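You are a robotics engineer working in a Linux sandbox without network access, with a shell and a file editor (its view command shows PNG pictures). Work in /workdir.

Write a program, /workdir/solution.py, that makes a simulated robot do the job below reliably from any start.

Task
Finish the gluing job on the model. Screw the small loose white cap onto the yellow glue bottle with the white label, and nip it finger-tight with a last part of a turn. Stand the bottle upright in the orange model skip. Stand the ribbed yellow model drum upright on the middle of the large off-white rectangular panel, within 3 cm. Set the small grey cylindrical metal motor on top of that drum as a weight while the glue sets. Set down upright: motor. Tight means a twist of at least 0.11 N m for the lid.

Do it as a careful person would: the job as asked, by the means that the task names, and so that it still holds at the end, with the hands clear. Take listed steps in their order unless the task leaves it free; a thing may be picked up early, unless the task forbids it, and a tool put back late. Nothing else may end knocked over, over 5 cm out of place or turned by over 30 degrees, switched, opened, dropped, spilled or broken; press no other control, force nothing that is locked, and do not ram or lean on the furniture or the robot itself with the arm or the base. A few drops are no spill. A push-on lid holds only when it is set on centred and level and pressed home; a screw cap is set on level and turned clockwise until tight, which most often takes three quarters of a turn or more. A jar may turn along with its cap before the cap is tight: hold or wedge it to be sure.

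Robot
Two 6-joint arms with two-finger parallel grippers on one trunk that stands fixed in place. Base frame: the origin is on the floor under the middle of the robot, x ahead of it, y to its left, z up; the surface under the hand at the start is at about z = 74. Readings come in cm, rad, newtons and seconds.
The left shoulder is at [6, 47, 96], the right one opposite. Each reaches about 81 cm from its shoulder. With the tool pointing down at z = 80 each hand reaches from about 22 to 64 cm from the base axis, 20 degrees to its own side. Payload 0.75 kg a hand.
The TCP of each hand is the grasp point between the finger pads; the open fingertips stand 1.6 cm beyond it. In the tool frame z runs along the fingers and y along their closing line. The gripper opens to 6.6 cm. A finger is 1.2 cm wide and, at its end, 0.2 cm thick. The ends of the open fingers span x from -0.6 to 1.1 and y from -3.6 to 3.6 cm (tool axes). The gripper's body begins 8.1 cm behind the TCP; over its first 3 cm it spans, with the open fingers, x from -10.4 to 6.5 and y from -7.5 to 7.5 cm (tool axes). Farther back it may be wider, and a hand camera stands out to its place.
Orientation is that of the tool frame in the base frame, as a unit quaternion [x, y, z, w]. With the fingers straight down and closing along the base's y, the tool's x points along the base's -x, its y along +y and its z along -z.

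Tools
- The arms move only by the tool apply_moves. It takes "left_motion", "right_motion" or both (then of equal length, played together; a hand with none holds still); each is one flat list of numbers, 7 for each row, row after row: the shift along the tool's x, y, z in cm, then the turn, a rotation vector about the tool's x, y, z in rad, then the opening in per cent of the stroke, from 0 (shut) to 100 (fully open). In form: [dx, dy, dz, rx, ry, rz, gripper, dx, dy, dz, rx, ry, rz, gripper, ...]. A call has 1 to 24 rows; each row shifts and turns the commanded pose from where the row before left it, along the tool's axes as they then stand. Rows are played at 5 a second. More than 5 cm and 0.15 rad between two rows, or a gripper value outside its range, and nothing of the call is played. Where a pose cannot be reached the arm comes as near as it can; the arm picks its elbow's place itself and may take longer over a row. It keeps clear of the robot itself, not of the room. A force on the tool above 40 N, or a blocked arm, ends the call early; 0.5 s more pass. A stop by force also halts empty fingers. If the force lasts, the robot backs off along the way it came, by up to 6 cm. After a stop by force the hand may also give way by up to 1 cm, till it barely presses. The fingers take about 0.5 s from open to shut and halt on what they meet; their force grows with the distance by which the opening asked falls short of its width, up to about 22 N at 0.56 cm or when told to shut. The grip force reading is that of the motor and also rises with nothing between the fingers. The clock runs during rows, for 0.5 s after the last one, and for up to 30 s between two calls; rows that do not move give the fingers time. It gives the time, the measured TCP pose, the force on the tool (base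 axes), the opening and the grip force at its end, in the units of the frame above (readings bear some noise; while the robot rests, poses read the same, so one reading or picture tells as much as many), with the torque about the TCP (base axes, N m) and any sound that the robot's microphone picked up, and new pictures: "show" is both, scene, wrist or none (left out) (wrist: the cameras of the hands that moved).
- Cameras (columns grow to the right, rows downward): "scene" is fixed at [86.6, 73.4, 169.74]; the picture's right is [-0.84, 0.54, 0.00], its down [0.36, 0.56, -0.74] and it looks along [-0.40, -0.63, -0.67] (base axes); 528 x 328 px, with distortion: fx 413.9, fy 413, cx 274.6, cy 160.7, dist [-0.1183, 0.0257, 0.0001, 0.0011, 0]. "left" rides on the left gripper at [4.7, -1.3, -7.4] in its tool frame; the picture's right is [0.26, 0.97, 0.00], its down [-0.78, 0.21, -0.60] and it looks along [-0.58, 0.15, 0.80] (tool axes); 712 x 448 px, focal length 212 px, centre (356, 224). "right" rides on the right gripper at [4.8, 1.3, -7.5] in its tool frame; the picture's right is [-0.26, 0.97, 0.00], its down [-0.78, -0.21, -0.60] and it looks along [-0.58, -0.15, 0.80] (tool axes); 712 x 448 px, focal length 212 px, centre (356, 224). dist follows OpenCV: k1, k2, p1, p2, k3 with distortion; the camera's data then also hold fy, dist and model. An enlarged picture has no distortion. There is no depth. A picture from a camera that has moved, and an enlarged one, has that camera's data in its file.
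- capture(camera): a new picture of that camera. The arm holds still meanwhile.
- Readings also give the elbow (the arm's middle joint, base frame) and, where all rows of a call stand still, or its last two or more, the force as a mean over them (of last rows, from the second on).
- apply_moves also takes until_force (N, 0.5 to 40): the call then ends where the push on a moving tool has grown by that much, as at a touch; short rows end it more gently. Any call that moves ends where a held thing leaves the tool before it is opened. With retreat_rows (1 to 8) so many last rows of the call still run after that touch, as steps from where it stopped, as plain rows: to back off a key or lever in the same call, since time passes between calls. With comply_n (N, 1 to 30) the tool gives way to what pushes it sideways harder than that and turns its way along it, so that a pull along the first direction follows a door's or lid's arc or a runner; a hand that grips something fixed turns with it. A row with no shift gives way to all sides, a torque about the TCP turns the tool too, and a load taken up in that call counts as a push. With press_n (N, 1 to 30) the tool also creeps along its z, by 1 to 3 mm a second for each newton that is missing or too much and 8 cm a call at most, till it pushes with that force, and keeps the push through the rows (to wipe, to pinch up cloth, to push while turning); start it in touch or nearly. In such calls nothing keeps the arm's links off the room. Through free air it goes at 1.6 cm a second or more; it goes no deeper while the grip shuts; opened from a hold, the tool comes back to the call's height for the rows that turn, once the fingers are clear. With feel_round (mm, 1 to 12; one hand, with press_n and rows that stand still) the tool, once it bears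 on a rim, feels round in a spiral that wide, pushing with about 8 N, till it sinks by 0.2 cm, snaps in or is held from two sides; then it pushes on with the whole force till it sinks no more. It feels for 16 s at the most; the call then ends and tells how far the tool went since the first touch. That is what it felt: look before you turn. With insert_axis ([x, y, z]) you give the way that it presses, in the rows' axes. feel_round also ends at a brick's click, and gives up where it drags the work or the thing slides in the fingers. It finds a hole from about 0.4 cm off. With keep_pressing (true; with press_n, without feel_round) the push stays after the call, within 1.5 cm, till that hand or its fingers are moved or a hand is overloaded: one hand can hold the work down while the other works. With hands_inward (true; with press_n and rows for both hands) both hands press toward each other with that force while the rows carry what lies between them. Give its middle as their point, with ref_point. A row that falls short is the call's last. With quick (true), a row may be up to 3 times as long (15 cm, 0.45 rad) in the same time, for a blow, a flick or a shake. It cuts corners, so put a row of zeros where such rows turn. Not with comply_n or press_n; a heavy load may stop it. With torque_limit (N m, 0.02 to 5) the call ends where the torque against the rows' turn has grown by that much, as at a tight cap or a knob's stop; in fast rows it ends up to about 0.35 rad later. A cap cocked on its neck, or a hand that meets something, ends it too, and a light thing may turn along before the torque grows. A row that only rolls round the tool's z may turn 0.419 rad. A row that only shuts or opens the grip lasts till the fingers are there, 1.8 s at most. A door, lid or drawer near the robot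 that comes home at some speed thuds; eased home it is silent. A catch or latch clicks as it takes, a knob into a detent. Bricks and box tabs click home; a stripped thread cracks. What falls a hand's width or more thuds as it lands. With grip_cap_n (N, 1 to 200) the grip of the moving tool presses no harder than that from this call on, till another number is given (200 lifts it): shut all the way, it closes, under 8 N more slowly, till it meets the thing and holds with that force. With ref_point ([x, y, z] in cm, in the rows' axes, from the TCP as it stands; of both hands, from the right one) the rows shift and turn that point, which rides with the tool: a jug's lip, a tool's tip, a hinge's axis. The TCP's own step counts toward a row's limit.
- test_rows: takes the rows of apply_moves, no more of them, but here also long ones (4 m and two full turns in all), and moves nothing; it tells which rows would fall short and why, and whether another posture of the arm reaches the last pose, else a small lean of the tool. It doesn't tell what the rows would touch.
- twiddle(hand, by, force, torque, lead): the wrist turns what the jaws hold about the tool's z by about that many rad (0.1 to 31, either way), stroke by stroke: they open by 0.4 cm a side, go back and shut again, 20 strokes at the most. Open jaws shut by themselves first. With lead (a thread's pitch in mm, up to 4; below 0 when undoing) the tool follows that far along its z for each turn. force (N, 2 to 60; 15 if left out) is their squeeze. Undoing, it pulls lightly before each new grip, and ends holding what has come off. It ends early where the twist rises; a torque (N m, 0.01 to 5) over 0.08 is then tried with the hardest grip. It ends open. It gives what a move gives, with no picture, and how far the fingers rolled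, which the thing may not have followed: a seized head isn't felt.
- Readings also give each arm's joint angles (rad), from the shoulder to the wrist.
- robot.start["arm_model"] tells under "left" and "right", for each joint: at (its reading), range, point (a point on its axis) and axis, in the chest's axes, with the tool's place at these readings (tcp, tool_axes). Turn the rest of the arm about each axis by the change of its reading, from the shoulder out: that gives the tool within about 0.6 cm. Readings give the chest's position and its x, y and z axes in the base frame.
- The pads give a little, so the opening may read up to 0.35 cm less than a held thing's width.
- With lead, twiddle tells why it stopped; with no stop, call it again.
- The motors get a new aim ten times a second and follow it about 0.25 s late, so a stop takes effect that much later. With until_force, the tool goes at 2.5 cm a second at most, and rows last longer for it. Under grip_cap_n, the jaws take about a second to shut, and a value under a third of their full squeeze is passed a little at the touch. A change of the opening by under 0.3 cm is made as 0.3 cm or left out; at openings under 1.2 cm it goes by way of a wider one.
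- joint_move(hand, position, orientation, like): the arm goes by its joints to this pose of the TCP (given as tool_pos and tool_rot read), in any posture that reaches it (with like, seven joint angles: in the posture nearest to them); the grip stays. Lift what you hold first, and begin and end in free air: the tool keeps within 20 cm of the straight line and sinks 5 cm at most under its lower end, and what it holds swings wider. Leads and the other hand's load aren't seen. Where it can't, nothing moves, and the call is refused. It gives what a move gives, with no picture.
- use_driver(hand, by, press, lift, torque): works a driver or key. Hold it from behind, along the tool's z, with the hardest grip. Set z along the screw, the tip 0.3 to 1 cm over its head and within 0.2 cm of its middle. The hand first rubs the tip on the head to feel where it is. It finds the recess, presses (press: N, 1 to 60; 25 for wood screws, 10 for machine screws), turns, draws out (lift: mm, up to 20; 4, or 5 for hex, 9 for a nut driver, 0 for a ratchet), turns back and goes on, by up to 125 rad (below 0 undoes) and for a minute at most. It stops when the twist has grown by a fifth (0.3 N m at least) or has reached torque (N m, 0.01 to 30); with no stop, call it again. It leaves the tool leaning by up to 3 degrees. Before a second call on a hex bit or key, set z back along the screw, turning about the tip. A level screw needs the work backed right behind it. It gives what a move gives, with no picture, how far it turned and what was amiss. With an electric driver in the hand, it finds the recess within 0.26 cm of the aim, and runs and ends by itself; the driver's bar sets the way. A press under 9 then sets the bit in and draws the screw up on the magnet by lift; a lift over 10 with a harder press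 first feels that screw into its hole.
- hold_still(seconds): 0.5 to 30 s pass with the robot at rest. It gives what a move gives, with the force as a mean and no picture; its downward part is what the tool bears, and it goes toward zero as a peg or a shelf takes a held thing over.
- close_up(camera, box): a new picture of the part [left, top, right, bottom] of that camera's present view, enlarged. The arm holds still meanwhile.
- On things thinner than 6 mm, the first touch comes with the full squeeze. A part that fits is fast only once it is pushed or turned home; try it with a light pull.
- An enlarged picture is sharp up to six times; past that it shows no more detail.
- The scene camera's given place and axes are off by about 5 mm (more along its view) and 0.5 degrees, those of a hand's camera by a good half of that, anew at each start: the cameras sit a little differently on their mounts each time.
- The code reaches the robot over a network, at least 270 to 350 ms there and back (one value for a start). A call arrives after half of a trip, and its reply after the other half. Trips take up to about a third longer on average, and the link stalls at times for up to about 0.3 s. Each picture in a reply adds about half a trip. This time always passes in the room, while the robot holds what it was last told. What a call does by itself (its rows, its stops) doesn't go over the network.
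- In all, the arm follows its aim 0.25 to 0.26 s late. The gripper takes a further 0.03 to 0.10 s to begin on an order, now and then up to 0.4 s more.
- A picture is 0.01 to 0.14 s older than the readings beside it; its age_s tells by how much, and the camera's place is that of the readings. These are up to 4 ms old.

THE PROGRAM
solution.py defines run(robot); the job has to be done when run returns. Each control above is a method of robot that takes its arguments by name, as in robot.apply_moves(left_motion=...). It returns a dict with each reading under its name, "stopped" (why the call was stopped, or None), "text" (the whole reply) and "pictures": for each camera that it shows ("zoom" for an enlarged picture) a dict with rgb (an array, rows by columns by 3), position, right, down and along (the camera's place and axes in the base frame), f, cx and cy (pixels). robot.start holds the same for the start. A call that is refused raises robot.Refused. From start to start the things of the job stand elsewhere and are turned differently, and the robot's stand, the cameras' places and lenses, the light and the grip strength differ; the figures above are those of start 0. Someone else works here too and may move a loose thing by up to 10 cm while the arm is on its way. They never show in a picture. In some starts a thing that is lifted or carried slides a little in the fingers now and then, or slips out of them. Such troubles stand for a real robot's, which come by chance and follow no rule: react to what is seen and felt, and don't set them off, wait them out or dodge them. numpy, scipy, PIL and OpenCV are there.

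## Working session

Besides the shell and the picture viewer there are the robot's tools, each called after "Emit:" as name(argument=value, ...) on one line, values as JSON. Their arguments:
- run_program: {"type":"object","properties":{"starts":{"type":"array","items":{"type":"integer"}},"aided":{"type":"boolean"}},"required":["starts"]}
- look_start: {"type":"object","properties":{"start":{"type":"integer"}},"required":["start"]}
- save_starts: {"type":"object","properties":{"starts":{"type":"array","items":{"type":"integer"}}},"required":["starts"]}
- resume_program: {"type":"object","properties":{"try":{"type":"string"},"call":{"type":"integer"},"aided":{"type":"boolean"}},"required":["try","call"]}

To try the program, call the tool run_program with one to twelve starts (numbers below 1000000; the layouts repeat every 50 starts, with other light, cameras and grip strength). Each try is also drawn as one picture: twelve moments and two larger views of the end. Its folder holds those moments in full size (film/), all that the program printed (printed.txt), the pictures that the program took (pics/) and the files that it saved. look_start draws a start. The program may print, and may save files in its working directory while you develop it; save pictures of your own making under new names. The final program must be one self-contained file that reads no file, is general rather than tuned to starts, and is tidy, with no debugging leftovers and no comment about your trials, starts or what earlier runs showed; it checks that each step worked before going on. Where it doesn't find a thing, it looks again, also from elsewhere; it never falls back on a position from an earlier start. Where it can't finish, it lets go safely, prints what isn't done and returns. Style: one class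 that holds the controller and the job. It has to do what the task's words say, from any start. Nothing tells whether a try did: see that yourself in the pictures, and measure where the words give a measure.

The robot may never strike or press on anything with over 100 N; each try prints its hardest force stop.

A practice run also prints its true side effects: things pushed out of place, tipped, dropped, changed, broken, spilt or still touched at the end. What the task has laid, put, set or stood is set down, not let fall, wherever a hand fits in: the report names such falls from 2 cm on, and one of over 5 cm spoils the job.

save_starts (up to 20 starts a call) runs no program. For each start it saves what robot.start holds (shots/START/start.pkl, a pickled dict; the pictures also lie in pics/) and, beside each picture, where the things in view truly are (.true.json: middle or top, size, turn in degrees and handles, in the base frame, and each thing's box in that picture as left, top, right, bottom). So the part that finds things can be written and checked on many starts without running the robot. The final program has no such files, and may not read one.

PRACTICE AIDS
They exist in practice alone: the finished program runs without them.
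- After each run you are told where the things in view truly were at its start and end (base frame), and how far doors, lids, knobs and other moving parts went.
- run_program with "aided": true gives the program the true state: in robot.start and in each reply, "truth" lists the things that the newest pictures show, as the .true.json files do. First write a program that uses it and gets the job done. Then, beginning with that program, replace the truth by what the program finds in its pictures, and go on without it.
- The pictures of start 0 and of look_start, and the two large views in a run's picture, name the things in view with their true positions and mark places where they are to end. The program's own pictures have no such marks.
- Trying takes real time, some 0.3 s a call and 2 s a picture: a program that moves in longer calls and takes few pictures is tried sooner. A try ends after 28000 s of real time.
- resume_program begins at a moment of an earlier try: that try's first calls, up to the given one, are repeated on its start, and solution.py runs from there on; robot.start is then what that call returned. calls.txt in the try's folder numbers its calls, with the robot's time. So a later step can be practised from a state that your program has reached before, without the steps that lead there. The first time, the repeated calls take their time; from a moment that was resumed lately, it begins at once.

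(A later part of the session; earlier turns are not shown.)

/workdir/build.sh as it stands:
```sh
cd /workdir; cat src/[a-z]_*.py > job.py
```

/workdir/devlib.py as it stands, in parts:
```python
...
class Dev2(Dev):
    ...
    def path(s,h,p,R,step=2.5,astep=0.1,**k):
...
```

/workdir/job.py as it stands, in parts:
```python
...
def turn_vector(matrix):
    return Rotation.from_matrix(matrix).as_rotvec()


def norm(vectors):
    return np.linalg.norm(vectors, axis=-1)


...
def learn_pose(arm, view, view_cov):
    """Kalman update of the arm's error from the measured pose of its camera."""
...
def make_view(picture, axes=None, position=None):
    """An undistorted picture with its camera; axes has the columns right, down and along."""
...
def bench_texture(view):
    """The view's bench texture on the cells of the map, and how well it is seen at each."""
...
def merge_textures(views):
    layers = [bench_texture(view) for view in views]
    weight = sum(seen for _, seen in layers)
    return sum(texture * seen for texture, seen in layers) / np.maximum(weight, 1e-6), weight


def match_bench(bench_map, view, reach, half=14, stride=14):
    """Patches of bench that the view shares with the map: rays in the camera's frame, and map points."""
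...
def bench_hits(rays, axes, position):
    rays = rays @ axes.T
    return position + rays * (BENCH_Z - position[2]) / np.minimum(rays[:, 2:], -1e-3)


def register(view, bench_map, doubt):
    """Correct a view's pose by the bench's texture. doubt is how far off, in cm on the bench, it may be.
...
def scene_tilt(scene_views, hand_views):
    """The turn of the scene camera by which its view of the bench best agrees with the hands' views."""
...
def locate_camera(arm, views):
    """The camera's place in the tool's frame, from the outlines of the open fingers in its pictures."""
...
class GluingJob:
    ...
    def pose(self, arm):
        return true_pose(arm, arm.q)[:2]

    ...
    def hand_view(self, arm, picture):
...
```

```bash
cd /workdir && cat src/c_view.py src/g_ctrl.py && cat solution.py
```

```text
# ---------------------------------------------------------------------------------------------
# Pictures and the map of the bench

def make_view(picture, axes=None, position=None):
    """An undistorted picture with its camera; axes has the columns right, down and along."""
    if axes is None:
        axes = Rotation.from_matrix(np.array([picture[key] for key in ("right", "down", "along")]).T).as_matrix()
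        position = np.array(picture["position"], float)
    rgb = np.ascontiguousarray(picture["rgb"])
    return SimpleNamespace(rgb=rgb, axes=axes, position=position, f=float(picture["f"]),
                           centre=np.array([picture["cx"], picture["cy"]]) - 0.5,
                           size=np.array(rgb.shape[1::-1]), clear=np.ones(rgb.shape[:2], np.uint8),
                           bench=None, colours=None)


def project(view, points):
    local = (points - view.position) @ view.axes
    depth = np.where(local[..., 2:] > 0.2, local[..., 2:], 1e-3)
    return np.clip(view.f * local[..., :2] / depth + view.centre, -2e4, 2e4)


def sample(image, pixels, nearest=False):
    """Values of an image at any array of pixel positions; zero outside it."""
    flat = pixels.reshape(-1, 2).astype(np.float32)
    rows = -(-len(flat) // 1024)
    grid = np.zeros((rows * 1024, 2), np.float32)
    grid[:len(flat)] = flat
    values = cv2.remap(image, grid.reshape(rows, 1024, 2), None, cv2.INTER_NEAREST if nearest else cv2.INTER_LINEAR)
    return values.reshape((rows * 1024,) + image.shape[2:])[:len(flat)].reshape(pixels.shape[:-1] + image.shape[2:])


def blank_out(mask, view, points, margin):
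    """Clear the part of a mask that a convex body covers in a view."""
    points = points[(points - view.position) @ view.axes[:, 2] > 0.5]
    if len(points) >= 3:
        hull = cv2.convexHull(project(view, points).astype(np.int32))
        cv2.fillConvexPoly(mask, hull, 0)
        cv2.polylines(mask, [hull], True, 0, max(1, int(2 * margin)))


def map_points(cells):
    return on_bench(MAP_CORNER + MAP_CELL * np.asarray(cells))


def bench_texture(view):
    """The view's bench texture on the cells of the map, and how well it is seen at each."""
    if view.bench is None:
        smooth = cv2.GaussianBlur(view.rgb, (0, 0), 1.2).astype(np.float32)
        value = smooth.max(2)
        other = ((value - smooth.min(2)) / (value + 15) > 0.33) | (value > 160)
        other = cv2.morphologyEx(other.astype(np.uint8), cv2.MORPH_OPEN, np.ones((5, 5), np.uint8))
        bare = (1 - cv2.dilate(other, np.ones((7, 7), np.uint8))) * view.clear
        bare[:2], bare[-2:], bare[:, :2], bare[:, -2:] = 0, 0, 0, 0
        view.bench = np.log(view.rgb.astype(np.float32).mean(2) + 8), bare.astype(np.float32)
    corner = np.c_[MAP_CELL * np.eye(3)[:, :2], map_points([0, 0]) - view.position]
    lens = np.array([[view.f, 0, view.centre[0]], [0, view.f, view.centre[1]], [0, 0, 1]])
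    to_pixels = (lens @ view.axes.T @ corner)[:, [1, 0, 2]]
    shade, bare = (cv2.warpPerspective(image, to_pixels, MAP_SHAPE[::-1], flags=flag | cv2.WARP_INVERSE_MAP)
                   for image, flag in zip(view.bench, (cv2.INTER_LINEAR, cv2.INTER_NEAREST)))
    row, column = np.ogrid[:MAP_SHAPE[0], :MAP_SHAPE[1]]
    depth = np.maximum(to_pixels[2, 0] * column + to_pixels[2, 1] * row + to_pixels[2, 2], 1e-3)
    detail = MAP_CELL * view.f * np.sqrt((view.position[2] - BENCH_Z) / depth ** 3)
    bare *= (depth > 1) & (detail > 0.22)
    fine, coarse = (cv2.GaussianBlur(shade * bare, (0, 0), width) / (cv2.GaussianBlur(bare, (0, 0), width) + 1e-4)
                    for width in (1.2, 7))
    return np.tanh((fine - coarse) * bare / 0.08), (bare * np.minimum(detail, 1.2) ** 2).astype(np.float32)


def merge_textures(views):
    layers = [bench_texture(view) for view in views]
    weight = sum(seen for _, seen in layers)
    return sum(texture * seen for texture, seen in layers) / np.maximum(weight, 1e-6), weight


def match_bench(bench_map, view, reach, half=14, stride=14):
    """Patches of bench that the view shares with the map: rays in the camera's frame, and map points."""
    texture, seen = bench_texture(view)
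    box = (2 * half, 2 * half)
    usable = (cv2.blur(np.float32(seen > 0), box) > 0.75) & (cv2.blur(np.float32(bench_map[1] > 0), box) > 0.45)
    pairs = []
    for i, j in itertools.product(*(range(half, size - half, stride) for size in MAP_SHAPE)):
        if not usable[i, j]:
            continue
        top, left = max(0, i - half - reach), max(0, j - half - reach)
        fit = cv2.matchTemplate(bench_map[0][top:i + half + reach, left:j + half + reach],
                                texture[i - half:i + half, j - half:j + half], cv2.TM_CCOEFF_NORMED)
        a, b = np.unravel_index(fit.argmax(), fit.shape)
        if fit[a, b] > 0.5 and 0 < a < fit.shape[0] - 1 and 0 < b < fit.shape[1] - 1:
            pairs.append([i, j, top + half + a + peak_offset(*fit[a - 1:a + 2, b]),
                          left + half + b + peak_offset(*fit[a, b - 1:b + 2])])
    pairs = np.array(pairs).reshape(-1, 4) - 0.5
    return (map_points(pairs[:, :2]) - view.position) @ view.axes, map_points(pairs[:, 2:])


def peak_offset(before, peak, after):
    return 0.5 * (before - after) / np.minimum(before - 2 * peak + after, -1e-9)


def bench_hits(rays, axes, position):
    rays = rays @ axes.T
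    return position + rays * (BENCH_Z - position[2]) / np.minimum(rays[:, 2:], -1e-3)


def register(view, bench_map, doubt):
    """Correct a view's pose by the bench's texture. doubt is how far off, in cm on the bench, it may be.
    Gives the covariance of the pose, or None, with the view unchanged, where too little matches."""
    first_axes, first_position = view.axes, view.position
    for reach in [reach for reach in (40, 10) if reach * MAP_CELL < 3 * doubt] + [4]:
        rays, points = match_bench(bench_map, view, reach)
        good = np.ones(len(rays), bool)
        if reach > 4 and len(rays) >= 12:
            hits = bench_hits(rays, view.axes, view.position)
            good = cv2.findHomography(hits[:, :2], points[:, :2], cv2.RANSAC, 0.3, maxIters=4000)[1].ravel() > 0
        if good.sum() < 12:
            break

        def misses(change):
            hits = bench_hits(rays[good], turn(change[3:]) @ view.axes, view.position + change[:3])
            return np.r_[(hits - points[good])[:, :2].ravel() / 0.06, change[:3] / doubt, change[3:] * 30 / doubt]
        result = least_squares(misses, np.zeros(6), loss="cauchy")
        view.axes, view.position = turn(result.x[3:]) @ view.axes, view.position + result.x[:3]
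        close = norm((bench_hits(rays, view.axes, view.position) - points)) < 0.15
        if reach == 4 and close.sum() >= max(12, 0.5 * len(close)):
            return 4 * np.linalg.inv(result.jac.T @ result.jac) + np.diag([0.01 ** 2] * 3 + [0.0005 ** 2] * 3)
    view.axes, view.position = first_axes, first_position
    return None


def scene_tilt(scene_views, hand_views):
    """The turn of the scene camera by which its view of the bench best agrees with the hands' views."""
    bench_map, scene = merge_textures(scene_views), scene_views[0]
    matches = [match_bench(bench_map, view, 5) for view in hand_views]

    def misses(change):
        tilted = turn([*change[:2], 0])
        result = [change[:2] / 0.01, change[2:] / 10]
        for view, (rays, points), own in zip(hand_views, matches, change[2:].reshape(-1, 6)):
            hits = bench_hits(rays, turn(own[3:]) @ view.axes, view.position + own[:3])
            result.append((hits - bench_hits(points - scene.position, tilted, scene.position))[:, :2].ravel() / 0.06)
        return np.concatenate(result)
    change = least_squares(misses, np.zeros(2 + 6 * len(hand_views)), loss="cauchy", x_scale="jac", max_nfev=30).x
    return turn([*change[:2], 0])


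def locate_camera(arm, views):
    """The camera's place in the tool's frame, from the outlines of the open fingers in its pictures."""
    points, steps = [], []
    for side in (-1, 1):
        for start, end, first, last, count in PAD_EDGES + [FAR_BACK_EDGE if side == arm.side else NEAR_BACK_EDGE]:
            start, end = (np.array(point) * [1, side, 1] + [0, side * STROKE / 2, 0] for point in (start, end))
            points.extend(start + (end - start) * part for part in np.linspace(first, last, count))
            steps.extend([(end - start) * 0.01] * count)
    points, steps = np.array(points), np.array(steps)
    lens = SimpleNamespace(position=np.zeros(3), axes=arm.camera_axes, f=views[0].f, centre=views[0].centre)

    def contrast(slopes, places):
        pixels = project(lens, points - places[:, None])
        along = project(lens, points + steps - places[:, None]) - pixels
        across = along[..., ::-1] * [1, -1] / norm(along)[..., None]
        return sum(np.tanh(np.abs((sample(slope, pixels) * across).sum(-1)) / 0.06).mean(1) for slope in slopes)

    def slopes_at(blur):
        shades = (cv2.GaussianBlur(np.log(view.rgb.astype(np.float32).mean(2) + 8), (0, 0), blur) for view in views)
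        return [np.dstack(np.gradient(shade)[::-1]) * blur for shade in shades]
    places = arm.camera + np.array(list(itertools.product(np.linspace(-1, 1, 21), repeat=3)))
    best = places[contrast(slopes_at(1.6), places).argmax()]
    slopes = slopes_at(1.0)
    result = minimize(lambda place: -contrast(slopes, place[None])[0], best, method="Nelder-Mead",
                      options={"initial_simplex": best + 0.06 * np.vstack([np.zeros(3), np.eye(3)]), "xatol": 0.003})
    return result.x


# ---------------------------------------------------------------------------------------------
# The robot and its job

class GluingJob:
    def __init__(self, robot):
        self.robot = robot
        self.left, self.right = self.arms = [make_arm(name, robot.start) for name in ("left", "right")]
        self.reading = None
        self.take_readings(robot.start)
        for arm in self.arms:
            view = make_view(robot.start["pictures"][arm.name])
            position, axes, _ = read_pose(arm, arm.q)
            arm.camera, arm.camera_axes = (view.position - position) @ axes, axes.T @ view.axes
        self.scene_picture = robot.start["pictures"]["scene"]
        self.scene = make_view(self.scene_picture)
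        self.bench_map = None
        self.things = {}

    # Moving

    def take_readings(self, reply):
        """Note where the joints stand; the pose readings are finer than those of the joints."""
        self.reading = reply
        for arm in self.arms:
            q = np.array(reply[arm.name + "_joint angles"])[JOINTS]
            position, axes, jacobian = read_pose(arm, q)
            read_axes = Rotation.from_quat(reply[arm.name + "_tool_rot"]).as_matrix()
            weights = np.array([0.1, 0.1, 0.1, 1, 1, 1])
            miss = np.r_[reply[arm.name + "_tool_pos"] - position, turn_vector(read_axes @ axes.T)] * weights
            jacobian = jacobian * weights[:, None]
            q = q + np.linalg.solve(jacobian.T @ jacobian + np.eye(6), jacobian.T @ miss)
            if arm.q is not None:
                arm.play = arm.play + arm.q - q
            arm.q, arm.width = q, reply[arm.name + "_grip_width"]
            arm.play = np.clip(arm.play, -1.3 * JOINT_PLAY, 1.3 * JOINT_PLAY)

    def play_rows(self, arm, rows, **options):
        """Play rows of six numbers with the arm's present opening. Gives why they stopped, or None."""
        percent = float(np.clip(100 * arm.opening / STROKE, 0, 100))
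        for first in range(0, len(rows), 24):
            motion = [float(value) for row in rows[first:first + 24] for value in (*row, percent)]
            reply = self.robot.apply_moves(**{arm.name + "_motion": motion}, **options)
            if reply["stopped"]:
                break
        return reply

    def follow(self, arm, joint_path, **options):
        rows, aim = rows_along(arm, joint_path)
        reply = self.play_rows(arm, rows, **options)
        arm.play = aim - arm.q
        self.take_readings(reply)
        if reply["stopped"]:
            arm.play = np.zeros(6)
        return reply["stopped"]

    def pose(self, arm):
        return true_pose(arm, arm.q)[:2]

    def move(self, arm, position, axes, step=3.0, **options):
        """Go straight to a true pose. Gives why the arm stopped early, or None."""
        start, start_axes = self.pose(arm)
        spin = turn_vector(axes @ start_axes.T)
        length = max(norm(position - start) / step, norm(spin) / 0.11)
        q, path = arm.q, []
        for part in eased(math.ceil(length + min(2.0, length))):
            q = solve_joints(arm, start + (position - start) * part, turn(spin * part) @ start_axes, q)
            path.append(q)
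        return self.follow(arm, path, **options)

    def set_opening(self, arm, width, **options):
        arm.opening = width
        self.take_readings(self.play_rows(arm, [[0] * 6], **options))

    # Looking

    def hand_view(self, arm, picture):
        position, axes = self.pose(arm)
        view = make_view(picture, axes @ arm.camera_axes, position + axes @ arm.camera)
        for finger in finger_corners(arm.width):
            for section in range(len(finger) - 1):
                blank_out(view.clear, view, position + finger[section:section + 2].reshape(-1, 3) @ axes.T,
                          view.f * 0.012)
        return view

    def scene_view(self, points, least_zoom=1.0):
        """An enlarged picture from the scene camera that holds these points."""
        local = (points - self.scene_picture["position"]) @ make_view(self.scene_picture).axes
        rays = local[:, :2] / local[:, 2:]
        k1, k2 = self.scene_picture.get("dist", (0, 0))[:2]
        spread = np.minimum((rays ** 2).sum(1, keepdims=True), 1.0)
        pixels = self.scene.f * rays * (1 + k1 * spread + k2 * spread ** 2) + self.scene.centre
        half = self.scene.size / 2 * np.clip((np.ptp(pixels, axis=0) / self.scene.size).max(), 1 / 6, 1 / least_zoom)
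        middle = np.clip((pixels.min(0) + pixels.max(0)) / 2, half, self.scene.size - half)
        box = [int(round(value)) for value in (*(middle - half), *(middle + half))]
        picture = self.robot.close_up(camera="scene", box=box)["pictures"]["zoom"]
        return make_view(picture, self.scene.axes, self.scene.position)
import sys,pickle; sys.path.insert(0,'/workdir')
from job import *
def run(robot):
    J=GluingJob(robot); out={'start':robot.start,'hand':[],'scene':[],'truth':{}}
    def tr(r):
        for t in r.get('truth',[]): out['truth'][t['name']]=t
    tr(robot.start)
    for arm in J.arms:
        for x,y,z,lean in [(31,12,104,0),(42,14,104,0),(52,20,101,0.25),(24,38,102,0)]:
            J.move(arm,np.array([x,y*arm.side,z]),tool_axes(0 if x>30 else -0.4*arm.side,lean),step=4)
            if x>30:
                r=robot.capture(camera=arm.name); tr(r)
                out['hand'].append((arm.name,arm.q.copy(),r['pictures'][arm.name]))
        if arm is J.left: pass
    for x0,x1 in ((22,45),(43,66)):
        for y0,y1 in ((-38,-11),(-13,13),(11,38)):
            out['scene'].append(J.scene_view(on_bench([[x,y] for x in (x0,x1) for y in (y0,y1)]),2))
    out['q']=[a.q for a in J.arms]
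    pickle.dump(out,open('survey.pkl','wb'))
```

View /workdir/start0/pics/000_scene.png

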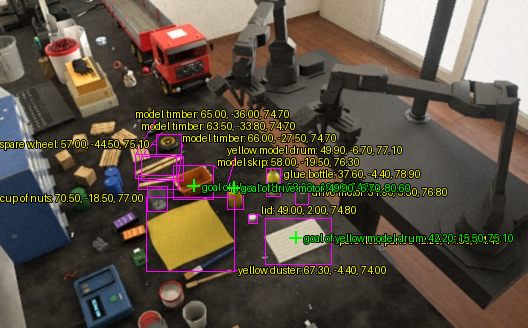

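```bash
cd /workdir && cat > mont_s.py <<'E'
import pickle,sys,cv2,numpy as np
sys.path.insert(0,'/workdir')
s=sys.argv[1]
d=pickle.load(open(f'runs/008_start{s}/survey.pkl','rb'))
h=[cv2.resize(p['rgb'],(534,336),interpolation=cv2.INTER_AREA) for _,_,p in d['hand']]
sc=[cv2.resize(v.rgb,(534,336)) for v in d['scene']]
im=np.vstack([np.hstack(h[:3]),np.hstack(h[3:]),np.hstack(sc[:3]),np.hstack(sc[3:])])
cv2.imwrite('v/survey.png',im[...,::-1])
for k,t in d['truth'].items(): print(k,{a:b for a,b in t.items() if a!='name'})
E
python3 mont_s.py 2
```

```text
glue bottle {'centre': [42.5, -12.6, 78.9], 'size': [4.0, 4.0, 9.8], 'yaw': 86.0, 'tilt': 0, 'foot_top_z': [74.0, 83.8]}
model skip {'centre': [53.0, -19.5, 76.3], 'size': [10.8, 8.6, 4.6], 'yaw': 0.0, 'tilt': 0, 'foot_top_z': [74.0, 78.6]}
yellow model drum {'centre': [26.7, -9.9, 77.1], 'size': [4.2, 4.2, 6.3], 'yaw': -1.0, 'tilt': 0, 'foot_top_z': [74.0, 80.3]}
spare floor panel {'centre': [29.2, 17.5, 74.4], 'size': [16.0, 10.0, 0.8], 'yaw': -56.0, 'tilt': 0, 'foot_top_z': [74.0, 74.8]}
drive motor {'centre': [25.5, 0.5, 76.8], 'size': [3.7, 3.7, 5.6], 'yaw': -162.0, 'tilt': 0, 'foot_top_z': [74.0, 79.6]}
lid {'centre': [44.0, 2.0, 74.8], 'size': [2.2, 2.2, 1.6], 'yaw': -90.0, 'tilt': 0, 'foot_top_z': [74.0, 75.6]}
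stray screw {'centre': [49.1, -38.1, 74.2], 'size': [1.4, 0.5, 0.5], 'yaw': 20.0, 'tilt': 30, 'foot_top_z': [73.8, 74.6]}
paint brush {'centre': [61.4, 9.1, 74.5], 'size': [15.8, 1.8, 1.2], 'yaw': 5.0, 'tilt': 14, 'foot_top_z': [73.6, 75.4]}
model timber {'centre': [60.0, -36.0, 74.7], 'size': [1.4, 15.0, 1.4], 'yaw': -86.0, 'tilt': 0, 'foot_top_z': [74.0, 75.4]}
yellow duster {'centre': [62.3, -4.4, 74.0], 'corners': [[72.2, 5.3, 74.1], [52.3, 6.0, 74.1], [51.7, -13.8, 74.1], [71.6, -14.4, 74.2]], 'top_z': 74.2, 'own_corners': [[52.3, 6.0, 74.1], [51.7, -13.8, 74.1], [71.6, -14.4, 74.2], [72.2, 5.3, 74.1]], 'lies_open': 1.0}
paint stirrer {'centre': [64.1, 13.4, 74.4], 'size': [12.2, 1.4, 0.8], 'yaw': -10.0, 'tilt': 15, 'foot_top_z': [73.8, 75.0]}
cup of nuts {'centre': [65.5, -18.5, 77.0], 'size': [5.4, 5.3, 6.0], 'yaw': -90.0, 'tilt': 0, 'foot_top_z': [74.0, 80.0]}
spare wheel {'centre': [52.0, -44.5, 75.1], 'size': [8.6, 8.6, 2.2], 'yaw': -90.0, 'tilt': 0, 'foot_top_z': [74.0, 76.2]}
mixing cup {'centre': [72.0, 23.0, 77.0], 'size': [5.4, 5.3, 6.0], 'yaw': -90.0, 'tilt': 0, 'foot_top_z': [74.0, 80.0]}
sanding block {'centre': [68.0, 31.5, 75.3], 'size': [7.0, 4.1, 2.6], 'yaw': -2.0, 'tilt': 0, 'foot_top_z': [74.0, 76.6]}
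paint pot {'centre': [74.5, 14.0, 76.3], 'size': [5.4, 5.3, 4.5], 'yaw': -90.0, 'tilt': 0, 'foot_top_z': [74.0, 78.5]}
plywood bracket blank {'centre': [62.5, 40.5, 74.2], 'size': [6.0, 4.2, 0.4], 'yaw': -103.0, 'tilt': 0, 'foot_top_z': [74.0, 74.4]}
loading ramp {'centre': [52.0, 47.7, 74.6], 'size': [21.0, 7.0, 1.2], 'yaw': -90.0, 'tilt': 0, 'foot_top_z': [74.0, 75.2]}
blue model drum {'centre': [74.5, -35.0, 77.1], 'size': [4.2, 4.2, 6.3], 'yaw': -90.0, 'tilt': 0, 'foot_top_z': [74.0, 80.3]}
```

View /workdir/v/survey.png

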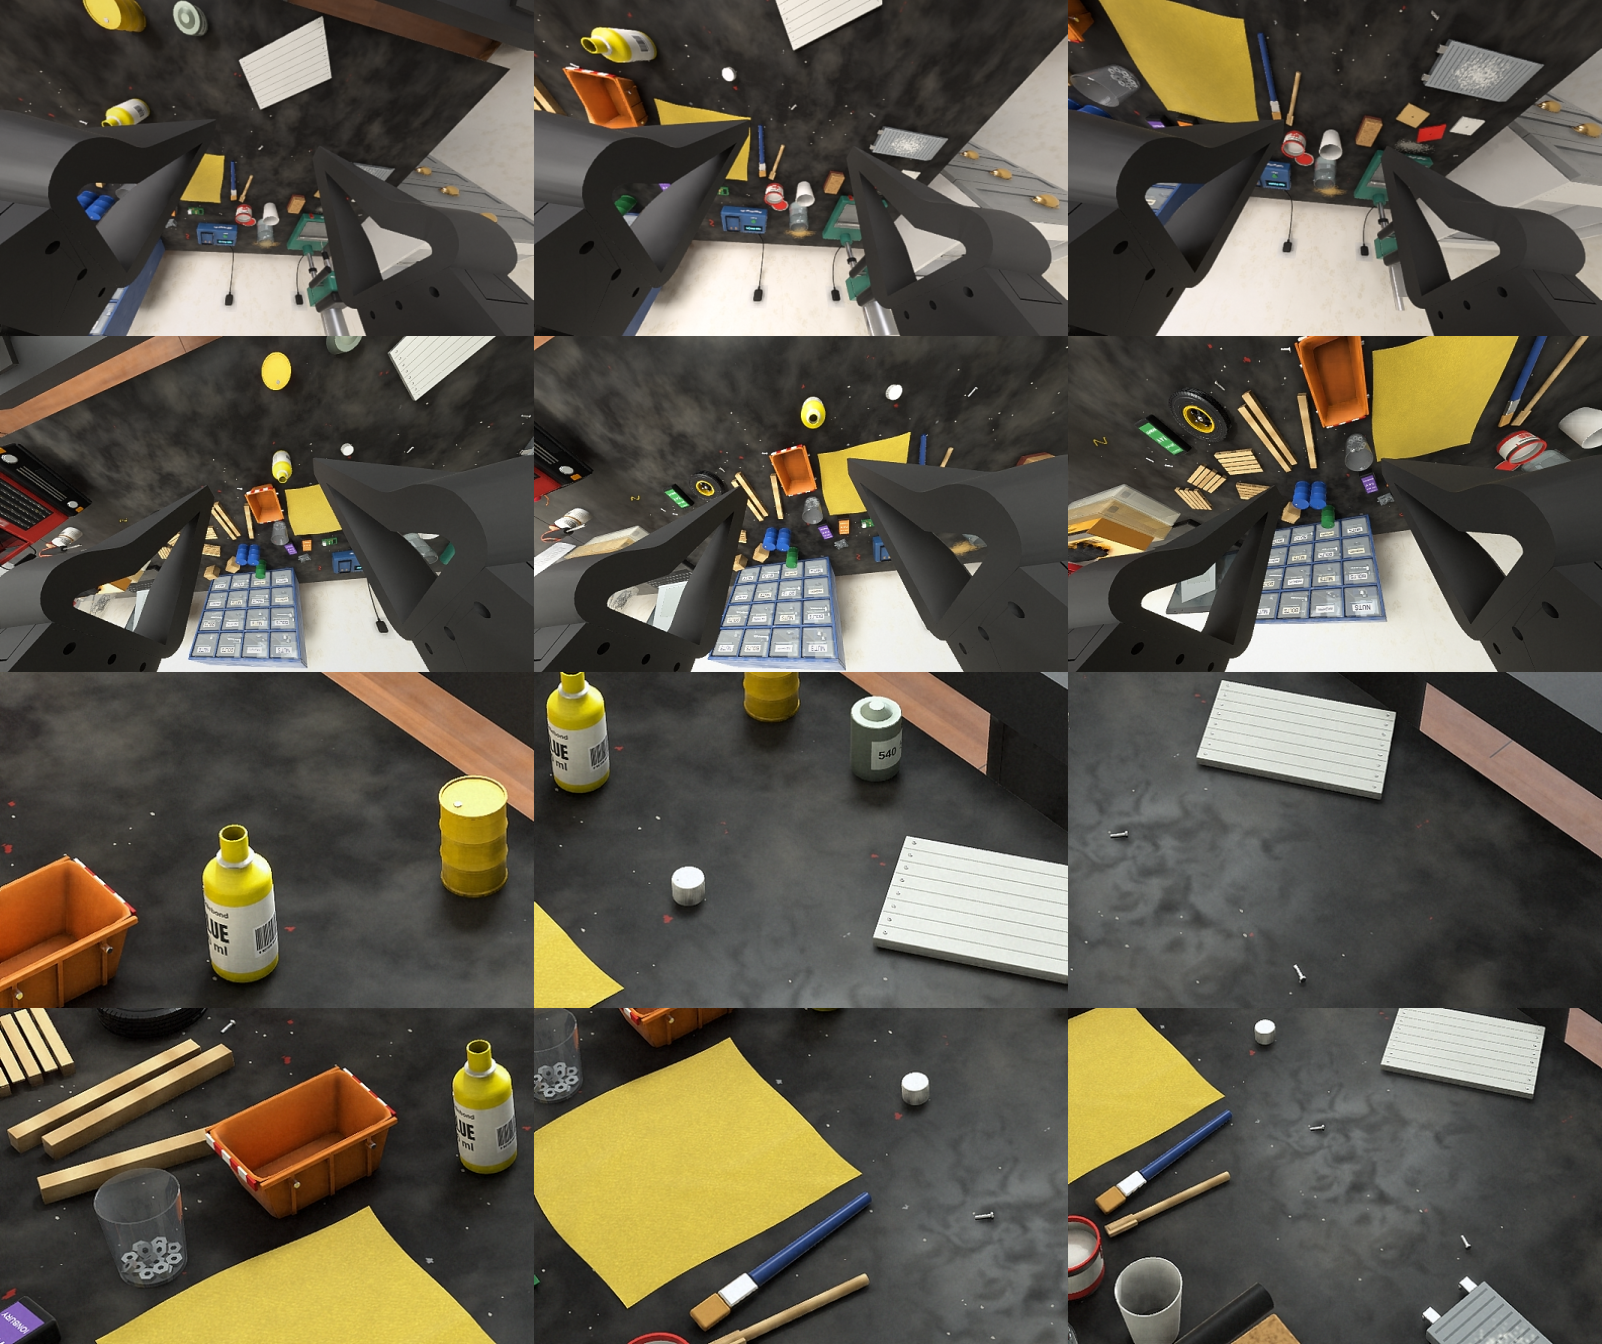

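```bash
cd /workdir && sh build.sh && cat > t1.py <<'E'
import pickle,sys,time,cv2,numpy as np
sys.path.insert(0,'/workdir')
from job import *
np.set_printoptions(precision=2,suppress=True,linewidth=160)
class Fake:
    def __init__(s,start): s.start=start
def load(s):
    d=pickle.load(open(f'runs/008_start{s}/survey.pkl','rb'))
    J=GluingJob(Fake(d['start']))
    return d,J
def calibrate(d,J,verbose=True):
    arms={a.name:a for a in J.arms}
    t=time.time()
    for a in J.arms:
        vs=[make_view(p) for n,q,p in d['hand'] if n==a.name]+[make_view(d['start']['pictures'][a.name])]
        old=a.camera.copy(); a.camera=locate_camera(a,vs)
        if verbose: print(' cam',a.name,old,a.camera)
    if verbose: print(' t',time.time()-t)
    sv=d['scene']
    for v in sv: v.bench=None
    bm=merge_textures(sv)
    hv=[]
    for n,q,p in d['hand']:
        a=arms[n]; a.q=q; v=J.hand_view(a,p); p0=v.position.copy(); a0=v.axes.copy()
        cov=register(v,bm,4.0)
        if verbose: print(' reg',n,None if cov is None else np.sqrt(np.diag(cov))*[1,1,1,57,57,57],v.position-p0,np.degrees(turn_vector(v.axes@a0.T)))
        if cov is not None: hv.append((a,q,v))
    if verbose: print(' t',time.time()-t)
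    T=scene_tilt(sv,[v for _,_,v in hv])
    if verbose: print(' tilt',np.degrees(turn_vector(T)),time.time()-t)
    J.scene.axes=T@J.scene.axes
    for v in sv: v.axes=J.scene.axes
    bm=merge_textures(sv)
    for a,q,v in hv:
        a.q=q; cov=register(v,bm,1.0)
        if cov is None: print('FAIL'); continue
        pos,ax=J.pose(a); pre=v.position-pos-ax@a.camera; prer=np.degrees(turn_vector(v.axes@(ax@a.camera_axes).T))
        learn_pose(a,v,cov)
        pos,ax=J.pose(a)
        if verbose: print(' learn',a.name,pre,prer,v.position-pos-ax@a.camera,np.degrees(turn_vector(v.axes@(ax@a.camera_axes).T)))
    if verbose: print(' t',time.time()-t)
    return sv,[v for _,_,v in hv]
if __name__=='__main__':
    for s in sys.argv[1:]:
        print(s); d,J=load(s); calibrate(d,J)
E
python3 t1.py 2 16
```

```text
2
 cam left [ 4.7  -1.3  -7.51] [ 4.86 -1.22 -7.67]
 cam right [ 4.84  1.37 -7.41] [ 4.77  1.64 -7.32]
 t 1.100635051727295
 reg left [0.07 0.04 0.02 0.05 0.11 0.04] [ 0.09 -0.64  0.35] [ 2.45 -0.75 -3.74]
 reg left [0.13 0.07 0.03 0.08 0.19 0.05] [ 0.04 -0.81  0.26] [ 2.59 -0.3  -3.3 ]
 reg left None [0. 0. 0.] [0. 0. 0.]
 reg right [0.06 0.07 0.04 0.1  0.08 0.05] [ 0.22 -1.08 -0.  ] [-3.01 -2.22 -1.32]
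 reg right [0.1  0.07 0.04 0.1  0.15 0.05] [ 0.23 -1.22  0.16] [-2.89 -1.45 -1.61]
 reg right [0.32 0.17 0.16 0.18 0.51 0.18] [ 0.29 -1.58  0.15] [-2.53 -0.93 -0.83]
 t 5.173547744750977
 tilt [0.44 0.09 0.  ] 6.3671181201934814
 learn left [ 0.23  0.19 -0.03] [ 2.64 -0.86 -3.37] [0.01 0.   0.  ] [-0.    0.01 -0.  ]
 learn left [-0.1   0.08 -0.02] [ 0.03 -0.14  0.12] [-0.05 -0.   -0.  ] [ 0.01 -0.08  0.  ]
 learn right [ 0.37  0.05 -0.52] [-2.87 -2.56 -1.03] [-0.    0.01 -0.  ] [-0.02 -0.   -0.  ]
 learn right [0.07 0.15 0.05] [0.36 0.17 0.  ] [ 0.05 -0.03  0.02] [ 0.05  0.07 -0.01]
FAIL
 t 8.640191793441772
16
 cam left [ 4.71 -1.27 -7.49] [ 5.31 -1.2  -7.97]
 cam right [ 4.86  1.38 -7.41] [ 4.66  1.22 -7.05]
 t 0.9677464962005615
 reg left [0.04 0.05 0.03 0.06 0.07 0.04] [-0.58 -0.83 -0.44] [-1.52 -0.28  0.99]
 reg left [0.06 0.05 0.03 0.07 0.09 0.05] [-0.48 -0.94 -0.48] [-1.5  -0.48  0.97]
 reg left [0.09 0.06 0.06 0.08 0.17 0.06] [-0.46 -0.96 -0.59] [-1.6  -0.77  1.  ]
 reg right [0.05 0.04 0.04 0.06 0.08 0.04] [-0.68 -0.21 -0.56] [-0.29 -2.71  2.65]
 reg right [0.07 0.04 0.04 0.05 0.1  0.04] [-0.68 -0.06 -0.54] [-0.91 -2.59  2.4 ]
 reg right [0.13 0.09 0.13 0.12 0.24 0.08] [-0.57 -0.18 -0.44] [-1.91 -2.47  2.87]
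 t 3.969193458557129
 tilt [ 0.37 -0.14 -0.  ] 5.398405313491821
 learn left [-0.48 -0.03  0.2 ] [-1.3  -0.04  1.17] [-0.  0. -0.] [-0. -0.  0.]
 learn left [ 0.23 -0.02 -0.12] [-0.09  0.05  0.  ] [0.02 0.01 0.  ] [-0.01  0.03 -0.  ]
 learn left [ 0.05  0.17 -0.08] [ 0.07  0.02 -0.11] [ 0.01  0.02 -0.  ] [-0.02  0.01 -0.02]
 learn right [-0.5   0.24 -0.14] [ 0.03 -2.48  2.8 ] [-0. -0. -0.] [ 0. -0.  0.]
 learn right [ 0.   -0.14 -0.05] [-0.06  0.01 -0.03] [-0. -0. -0.] [ 0. -0.  0.]
 learn right [-0.16 -0.27 -0.22] [-0.24 -0.27  0.1 ] [-0.11 -0.04 -0.12] [ 0.06 -0.24  0.04]
 t 7.517146110534668
```

```bash
cd /workdir && cat > t2.py <<'E'
import pickle,sys,cv2,numpy as np
sys.path.insert(0,'/workdir')
L=pickle.load(open('runs/007_start6/log.pkl','rb'))
print(type(L), len(L))
ims=[]
for e in (L if isinstance(L,list) else L['log']):
    tag=e.get('tag') if isinstance(e,dict) else e[0]
    print(tag, list(e.keys()) if isinstance(e,dict) else [type(x) for x in e])
E
python3 t2.py | head -40
```

```text
<class 'list'> 56
start [<class 'str'>, <class 'dict'>, <class 'dict'>]
move [<class 'str'>, <class 'dict'>, <class 'dict'>]
move [<class 'str'>, <class 'dict'>, <class 'dict'>]
obj:scene [<class 'str'>, <class 'dict'>, <class 'dict'>]
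obj:scene [<class 'str'>, <class 'dict'>, <class 'dict'>]
obj:scene [<class 'str'>, <class 'dict'>, <class 'dict'>]
obj:scene [<class 'str'>, <class 'dict'>, <class 'dict'>]
obj:scene [<class 'str'>, <class 'dict'>, <class 'dict'>]
move [<class 'str'>, <class 'dict'>, <class 'dict'>]
move [<class 'str'>, <class 'dict'>, <class 'dict'>]
grip [<class 'str'>, <class 'dict'>, <class 'dict'>]
tip:left [<class 'str'>, <class 'dict'>, <class 'dict'>]
move [<class 'str'>, <class 'dict'>, <class 'dict'>]
grip [<class 'str'>, <class 'dict'>, <class 'dict'>]
tip:left [<class 'str'>, <class 'dict'>, <class 'dict'>]
move [<class 'str'>, <class 'dict'>, <class 'dict'>]
grip [<class 'str'>, <class 'dict'>, <class 'dict'>]
tip:left [<class 'str'>, <class 'dict'>, <class 'dict'>]
move [<class 'str'>, <class 'dict'>, <class 'dict'>]
grip [<class 'str'>, <class 'dict'>, <class 'dict'>]
tip:left [<class 'str'>, <class 'dict'>, <class 'dict'>]
move [<class 'str'>, <class 'dict'>, <class 'dict'>]
move [<class 'str'>, <class 'dict'>, <class 'dict'>]
move [<class 'str'>, <class 'dict'>, <class 'dict'>]
move [<class 'str'>, <class 'dict'>, <class 'dict'>]
grip [<class 'str'>, <class 'dict'>, <class 'dict'>]
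tip:right [<class 'str'>, <class 'dict'>, <class 'dict'>]
move [<class 'str'>, <class 'dict'>, <class 'dict'>]
grip [<class 'str'>, <class 'dict'>, <class 'dict'>]
tip:right [<class 'str'>, <class 'dict'>, <class 'dict'>]
move [<class 'str'>, <class 'dict'>, <class 'dict'>]
grip [<class 'str'>, <class 'dict'>, <class 'dict'>]
tip:right [<class 'str'>, <class 'dict'>, <class 'dict'>]
move [<class 'str'>, <class 'dict'>, <class 'dict'>]
grip [<class 'str'>, <class 'dict'>, <class 'dict'>]
tip:right [<class 'str'>, <class 'dict'>, <class 'dict'>]
move [<class 'str'>, <class 'dict'>, <class 'dict'>]
move [<class 'str'>, <class 'dict'>, <class 'dict'>]
move [<class 'str'>, <class 'dict'>, <class 'dict'>]
```

```bash
cd /workdir && cat > t2.py <<'E'
import pickle,sys,cv2,numpy as np
sys.path.insert(0,'/workdir')
L=pickle.load(open('runs/007_start6/log.pkl','rb'))
ims=[]
for e in L:
    if e[0]=='obj:scene':
        print(e[1].keys() if len(ims)==0 else '', e[2].keys() if len(ims)==0 else '')
        pic=(e[2].get('pictures') or e[1].get('pictures'))['zoom']
        ims.append(cv2.resize(pic['rgb'][:,100:428],None,fx=1.6,fy=1.6,interpolation=cv2.INTER_CUBIC)); print(pic['f'],pic['position'])
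ims.append(ims[0]*0)
cv2.imwrite('v/objs.png',np.vstack([np.hstack(ims[:3]),np.hstack(ims[3:])])[...,::-1])
E
python3 t2.py
```

```text
dict_keys(['stopped', 'text', '5.95 times; it has an f, cx and cy of its own', 'truth', 'pictures']) dict_keys(['stopped', 'time_s', 'left_tool_pos', 'left_tool_rot', 'left_contact_force', 'left_wrist_torque', 'left_grip_width', 'left_grip_force', 'left_joint angles', 'left_elbow', 'right_tool_pos', 'right_tool_rot', 'right_contact_force', 'right_wrist_torque', 'right_grip_width', 'right_grip_force', 'right_joint angles', 'right_elbow', "right joints allow a turn about the tool's z of", 'chest position', 'chest axes'])
2125.0 [ 99.54 -14.9  147.01]
 
2116.2 [ 99.54 -14.9  147.01]
 
2131.7 [ 99.54 -14.9  147.01]
 
2127.3 [ 99.54 -14.9  147.01]
 
2063.4 [ 99.54 -14.9  147.01]
```

View /workdir/v/objs.png

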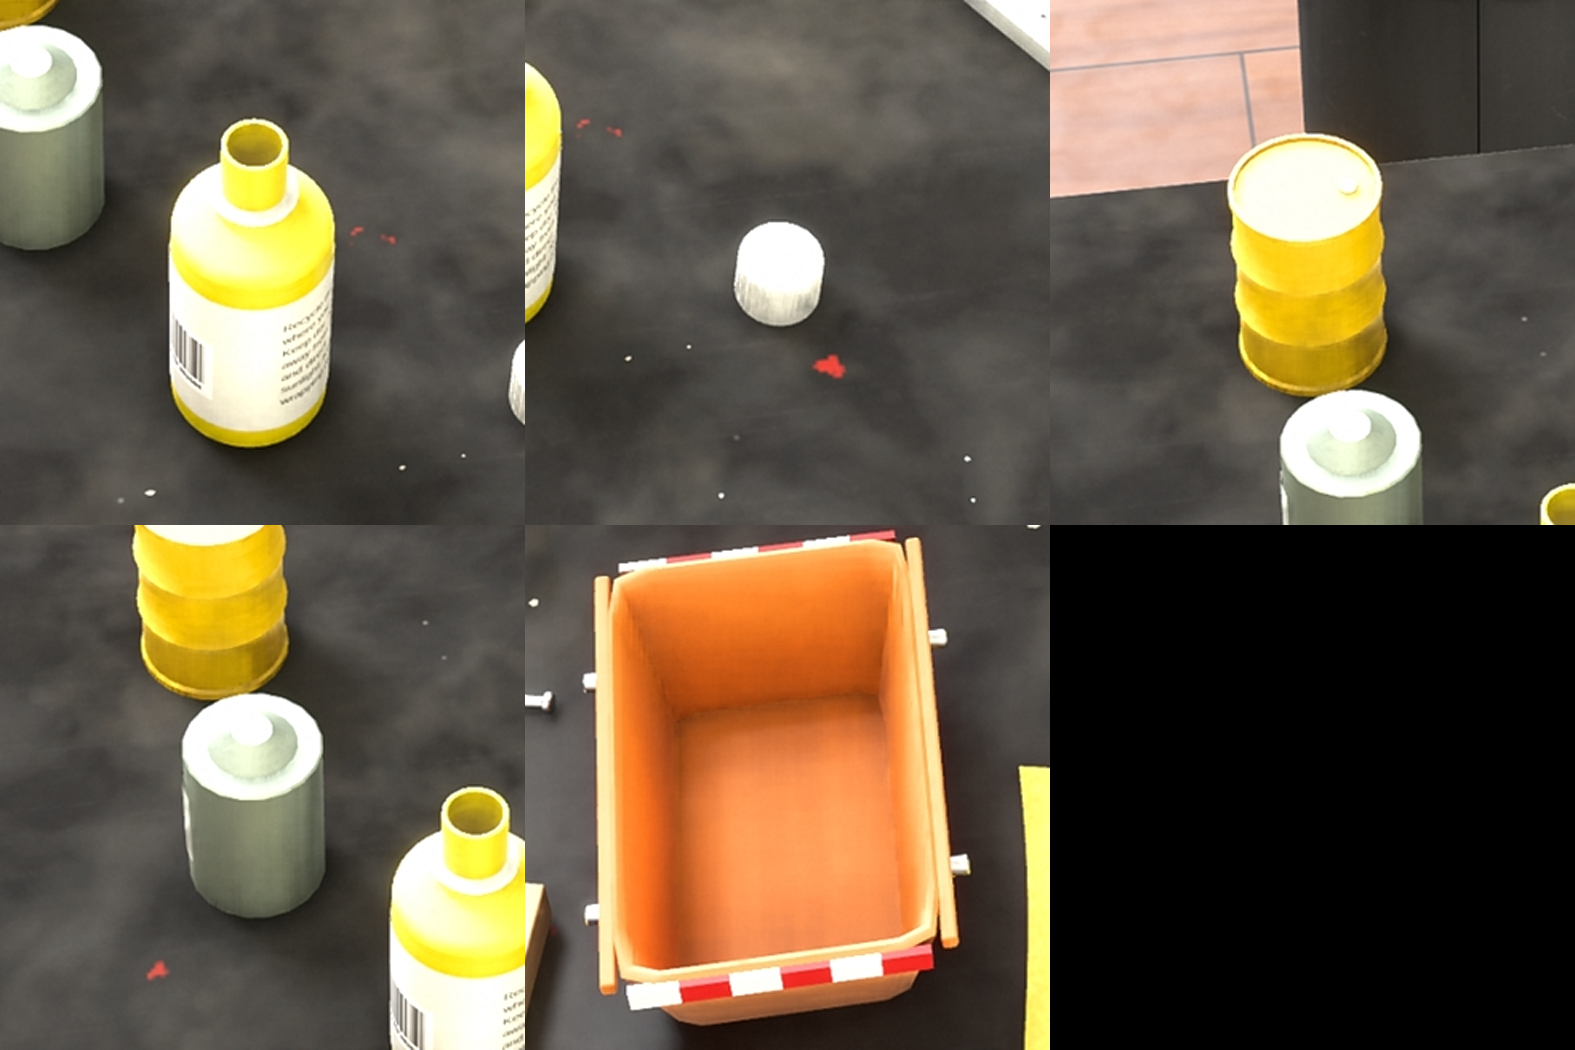

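```bash
cd /workdir && cat > t3.py <<'E'
# cache calibrated views of the survey runs
import pickle,sys
from t1 import *
for s in [2,4,11,12,14,16,19,20,30,31,32,39]:
    d,J=load(s); sv,hv=calibrate(d,J,False)
    for v in sv+hv: v.bench=None
    print(s,len(hv),[np.round(a.error,3) for a in J.arms][0][6:9])
    pickle.dump((sv,hv,d['truth']),open(f'v/cal{s}.pkl','wb'))
E
python3 t3.py
```

```text
FAIL
2 5 [ 0.4  -0.03  0.06]
4 6 [-0.25 -0.14 -0.04]
11 6 [ 0.19 -0.11 -0.05]
12 6 [ 0.52 -0.22 -0.07]
14 6 [-0.03  0.5  -0.11]
16 6 [-0.34  0.32  0.15]
19 6 [0.01 0.06 0.01]
20 5 [ 0.43  0.09 -0.07]
30 6 [-0.65  0.17 -0.07]
FAIL
31 6 [-0.59 -0.17 -0.01]
FAIL
FAIL
FAIL
32 6 [-0.31  0.13  0.04]
39 6 [-0.26  0.21  0.07]
```

```bash
cd /workdir && cat > t4.py <<'E'
import pickle,sys
from t1 import *
import job
for s in [2,20,31,32]:
    sv,hv,tr=pickle.load(open(f'v/cal{s}.pkl','rb'))
    bm=merge_textures(sv)
    out=[]
    for v in hv:
        r=[]
        for reach in (10,4):
            rays,points=match_bench(bm,v,reach)
            e=norm(bench_hits(rays,v.axes,v.position)-points)
            r.append((len(e),int((e<0.15).sum())))
        out.append(r)
    print(s,out)
    if s==32:
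        tex=[bm[0]]+[bench_texture(v)[0] for v in hv[:1]+hv[2:3]+hv[5:6]]
        im=np.vstack([np.hstack(tex[:2]),np.hstack(tex[2:])])
        cv2.imwrite('v/tex.png',(im*127+128).astype(np.uint8))
E
python3 t4.py
```

```text
2 [[(376, 303), (344, 304)], [(240, 166), (202, 166)], [(340, 281), (320, 282)], [(282, 222), (257, 222)], [(28, 0), (2, 0)]]
20 [[(442, 386), (433, 387)], [(363, 337), (364, 337)], [(421, 365), (414, 365)], [(338, 278), (332, 278)], [(43, 34), (41, 34)]]
31 [[(556, 500), (549, 500)], [(388, 344), (385, 344)], [(30, 0), (2, 0)], [(456, 427), (453, 427)], [(384, 352), (381, 352)], [(46, 28), (34, 29)]]
32 [[(580, 537), (571, 537)], [(519, 485), (512, 485)], [(10, 0), (5, 1)], [(366, 338), (357, 338)], [(13, 0), (7, 2)], [(18, 0), (1, 0)]]
```

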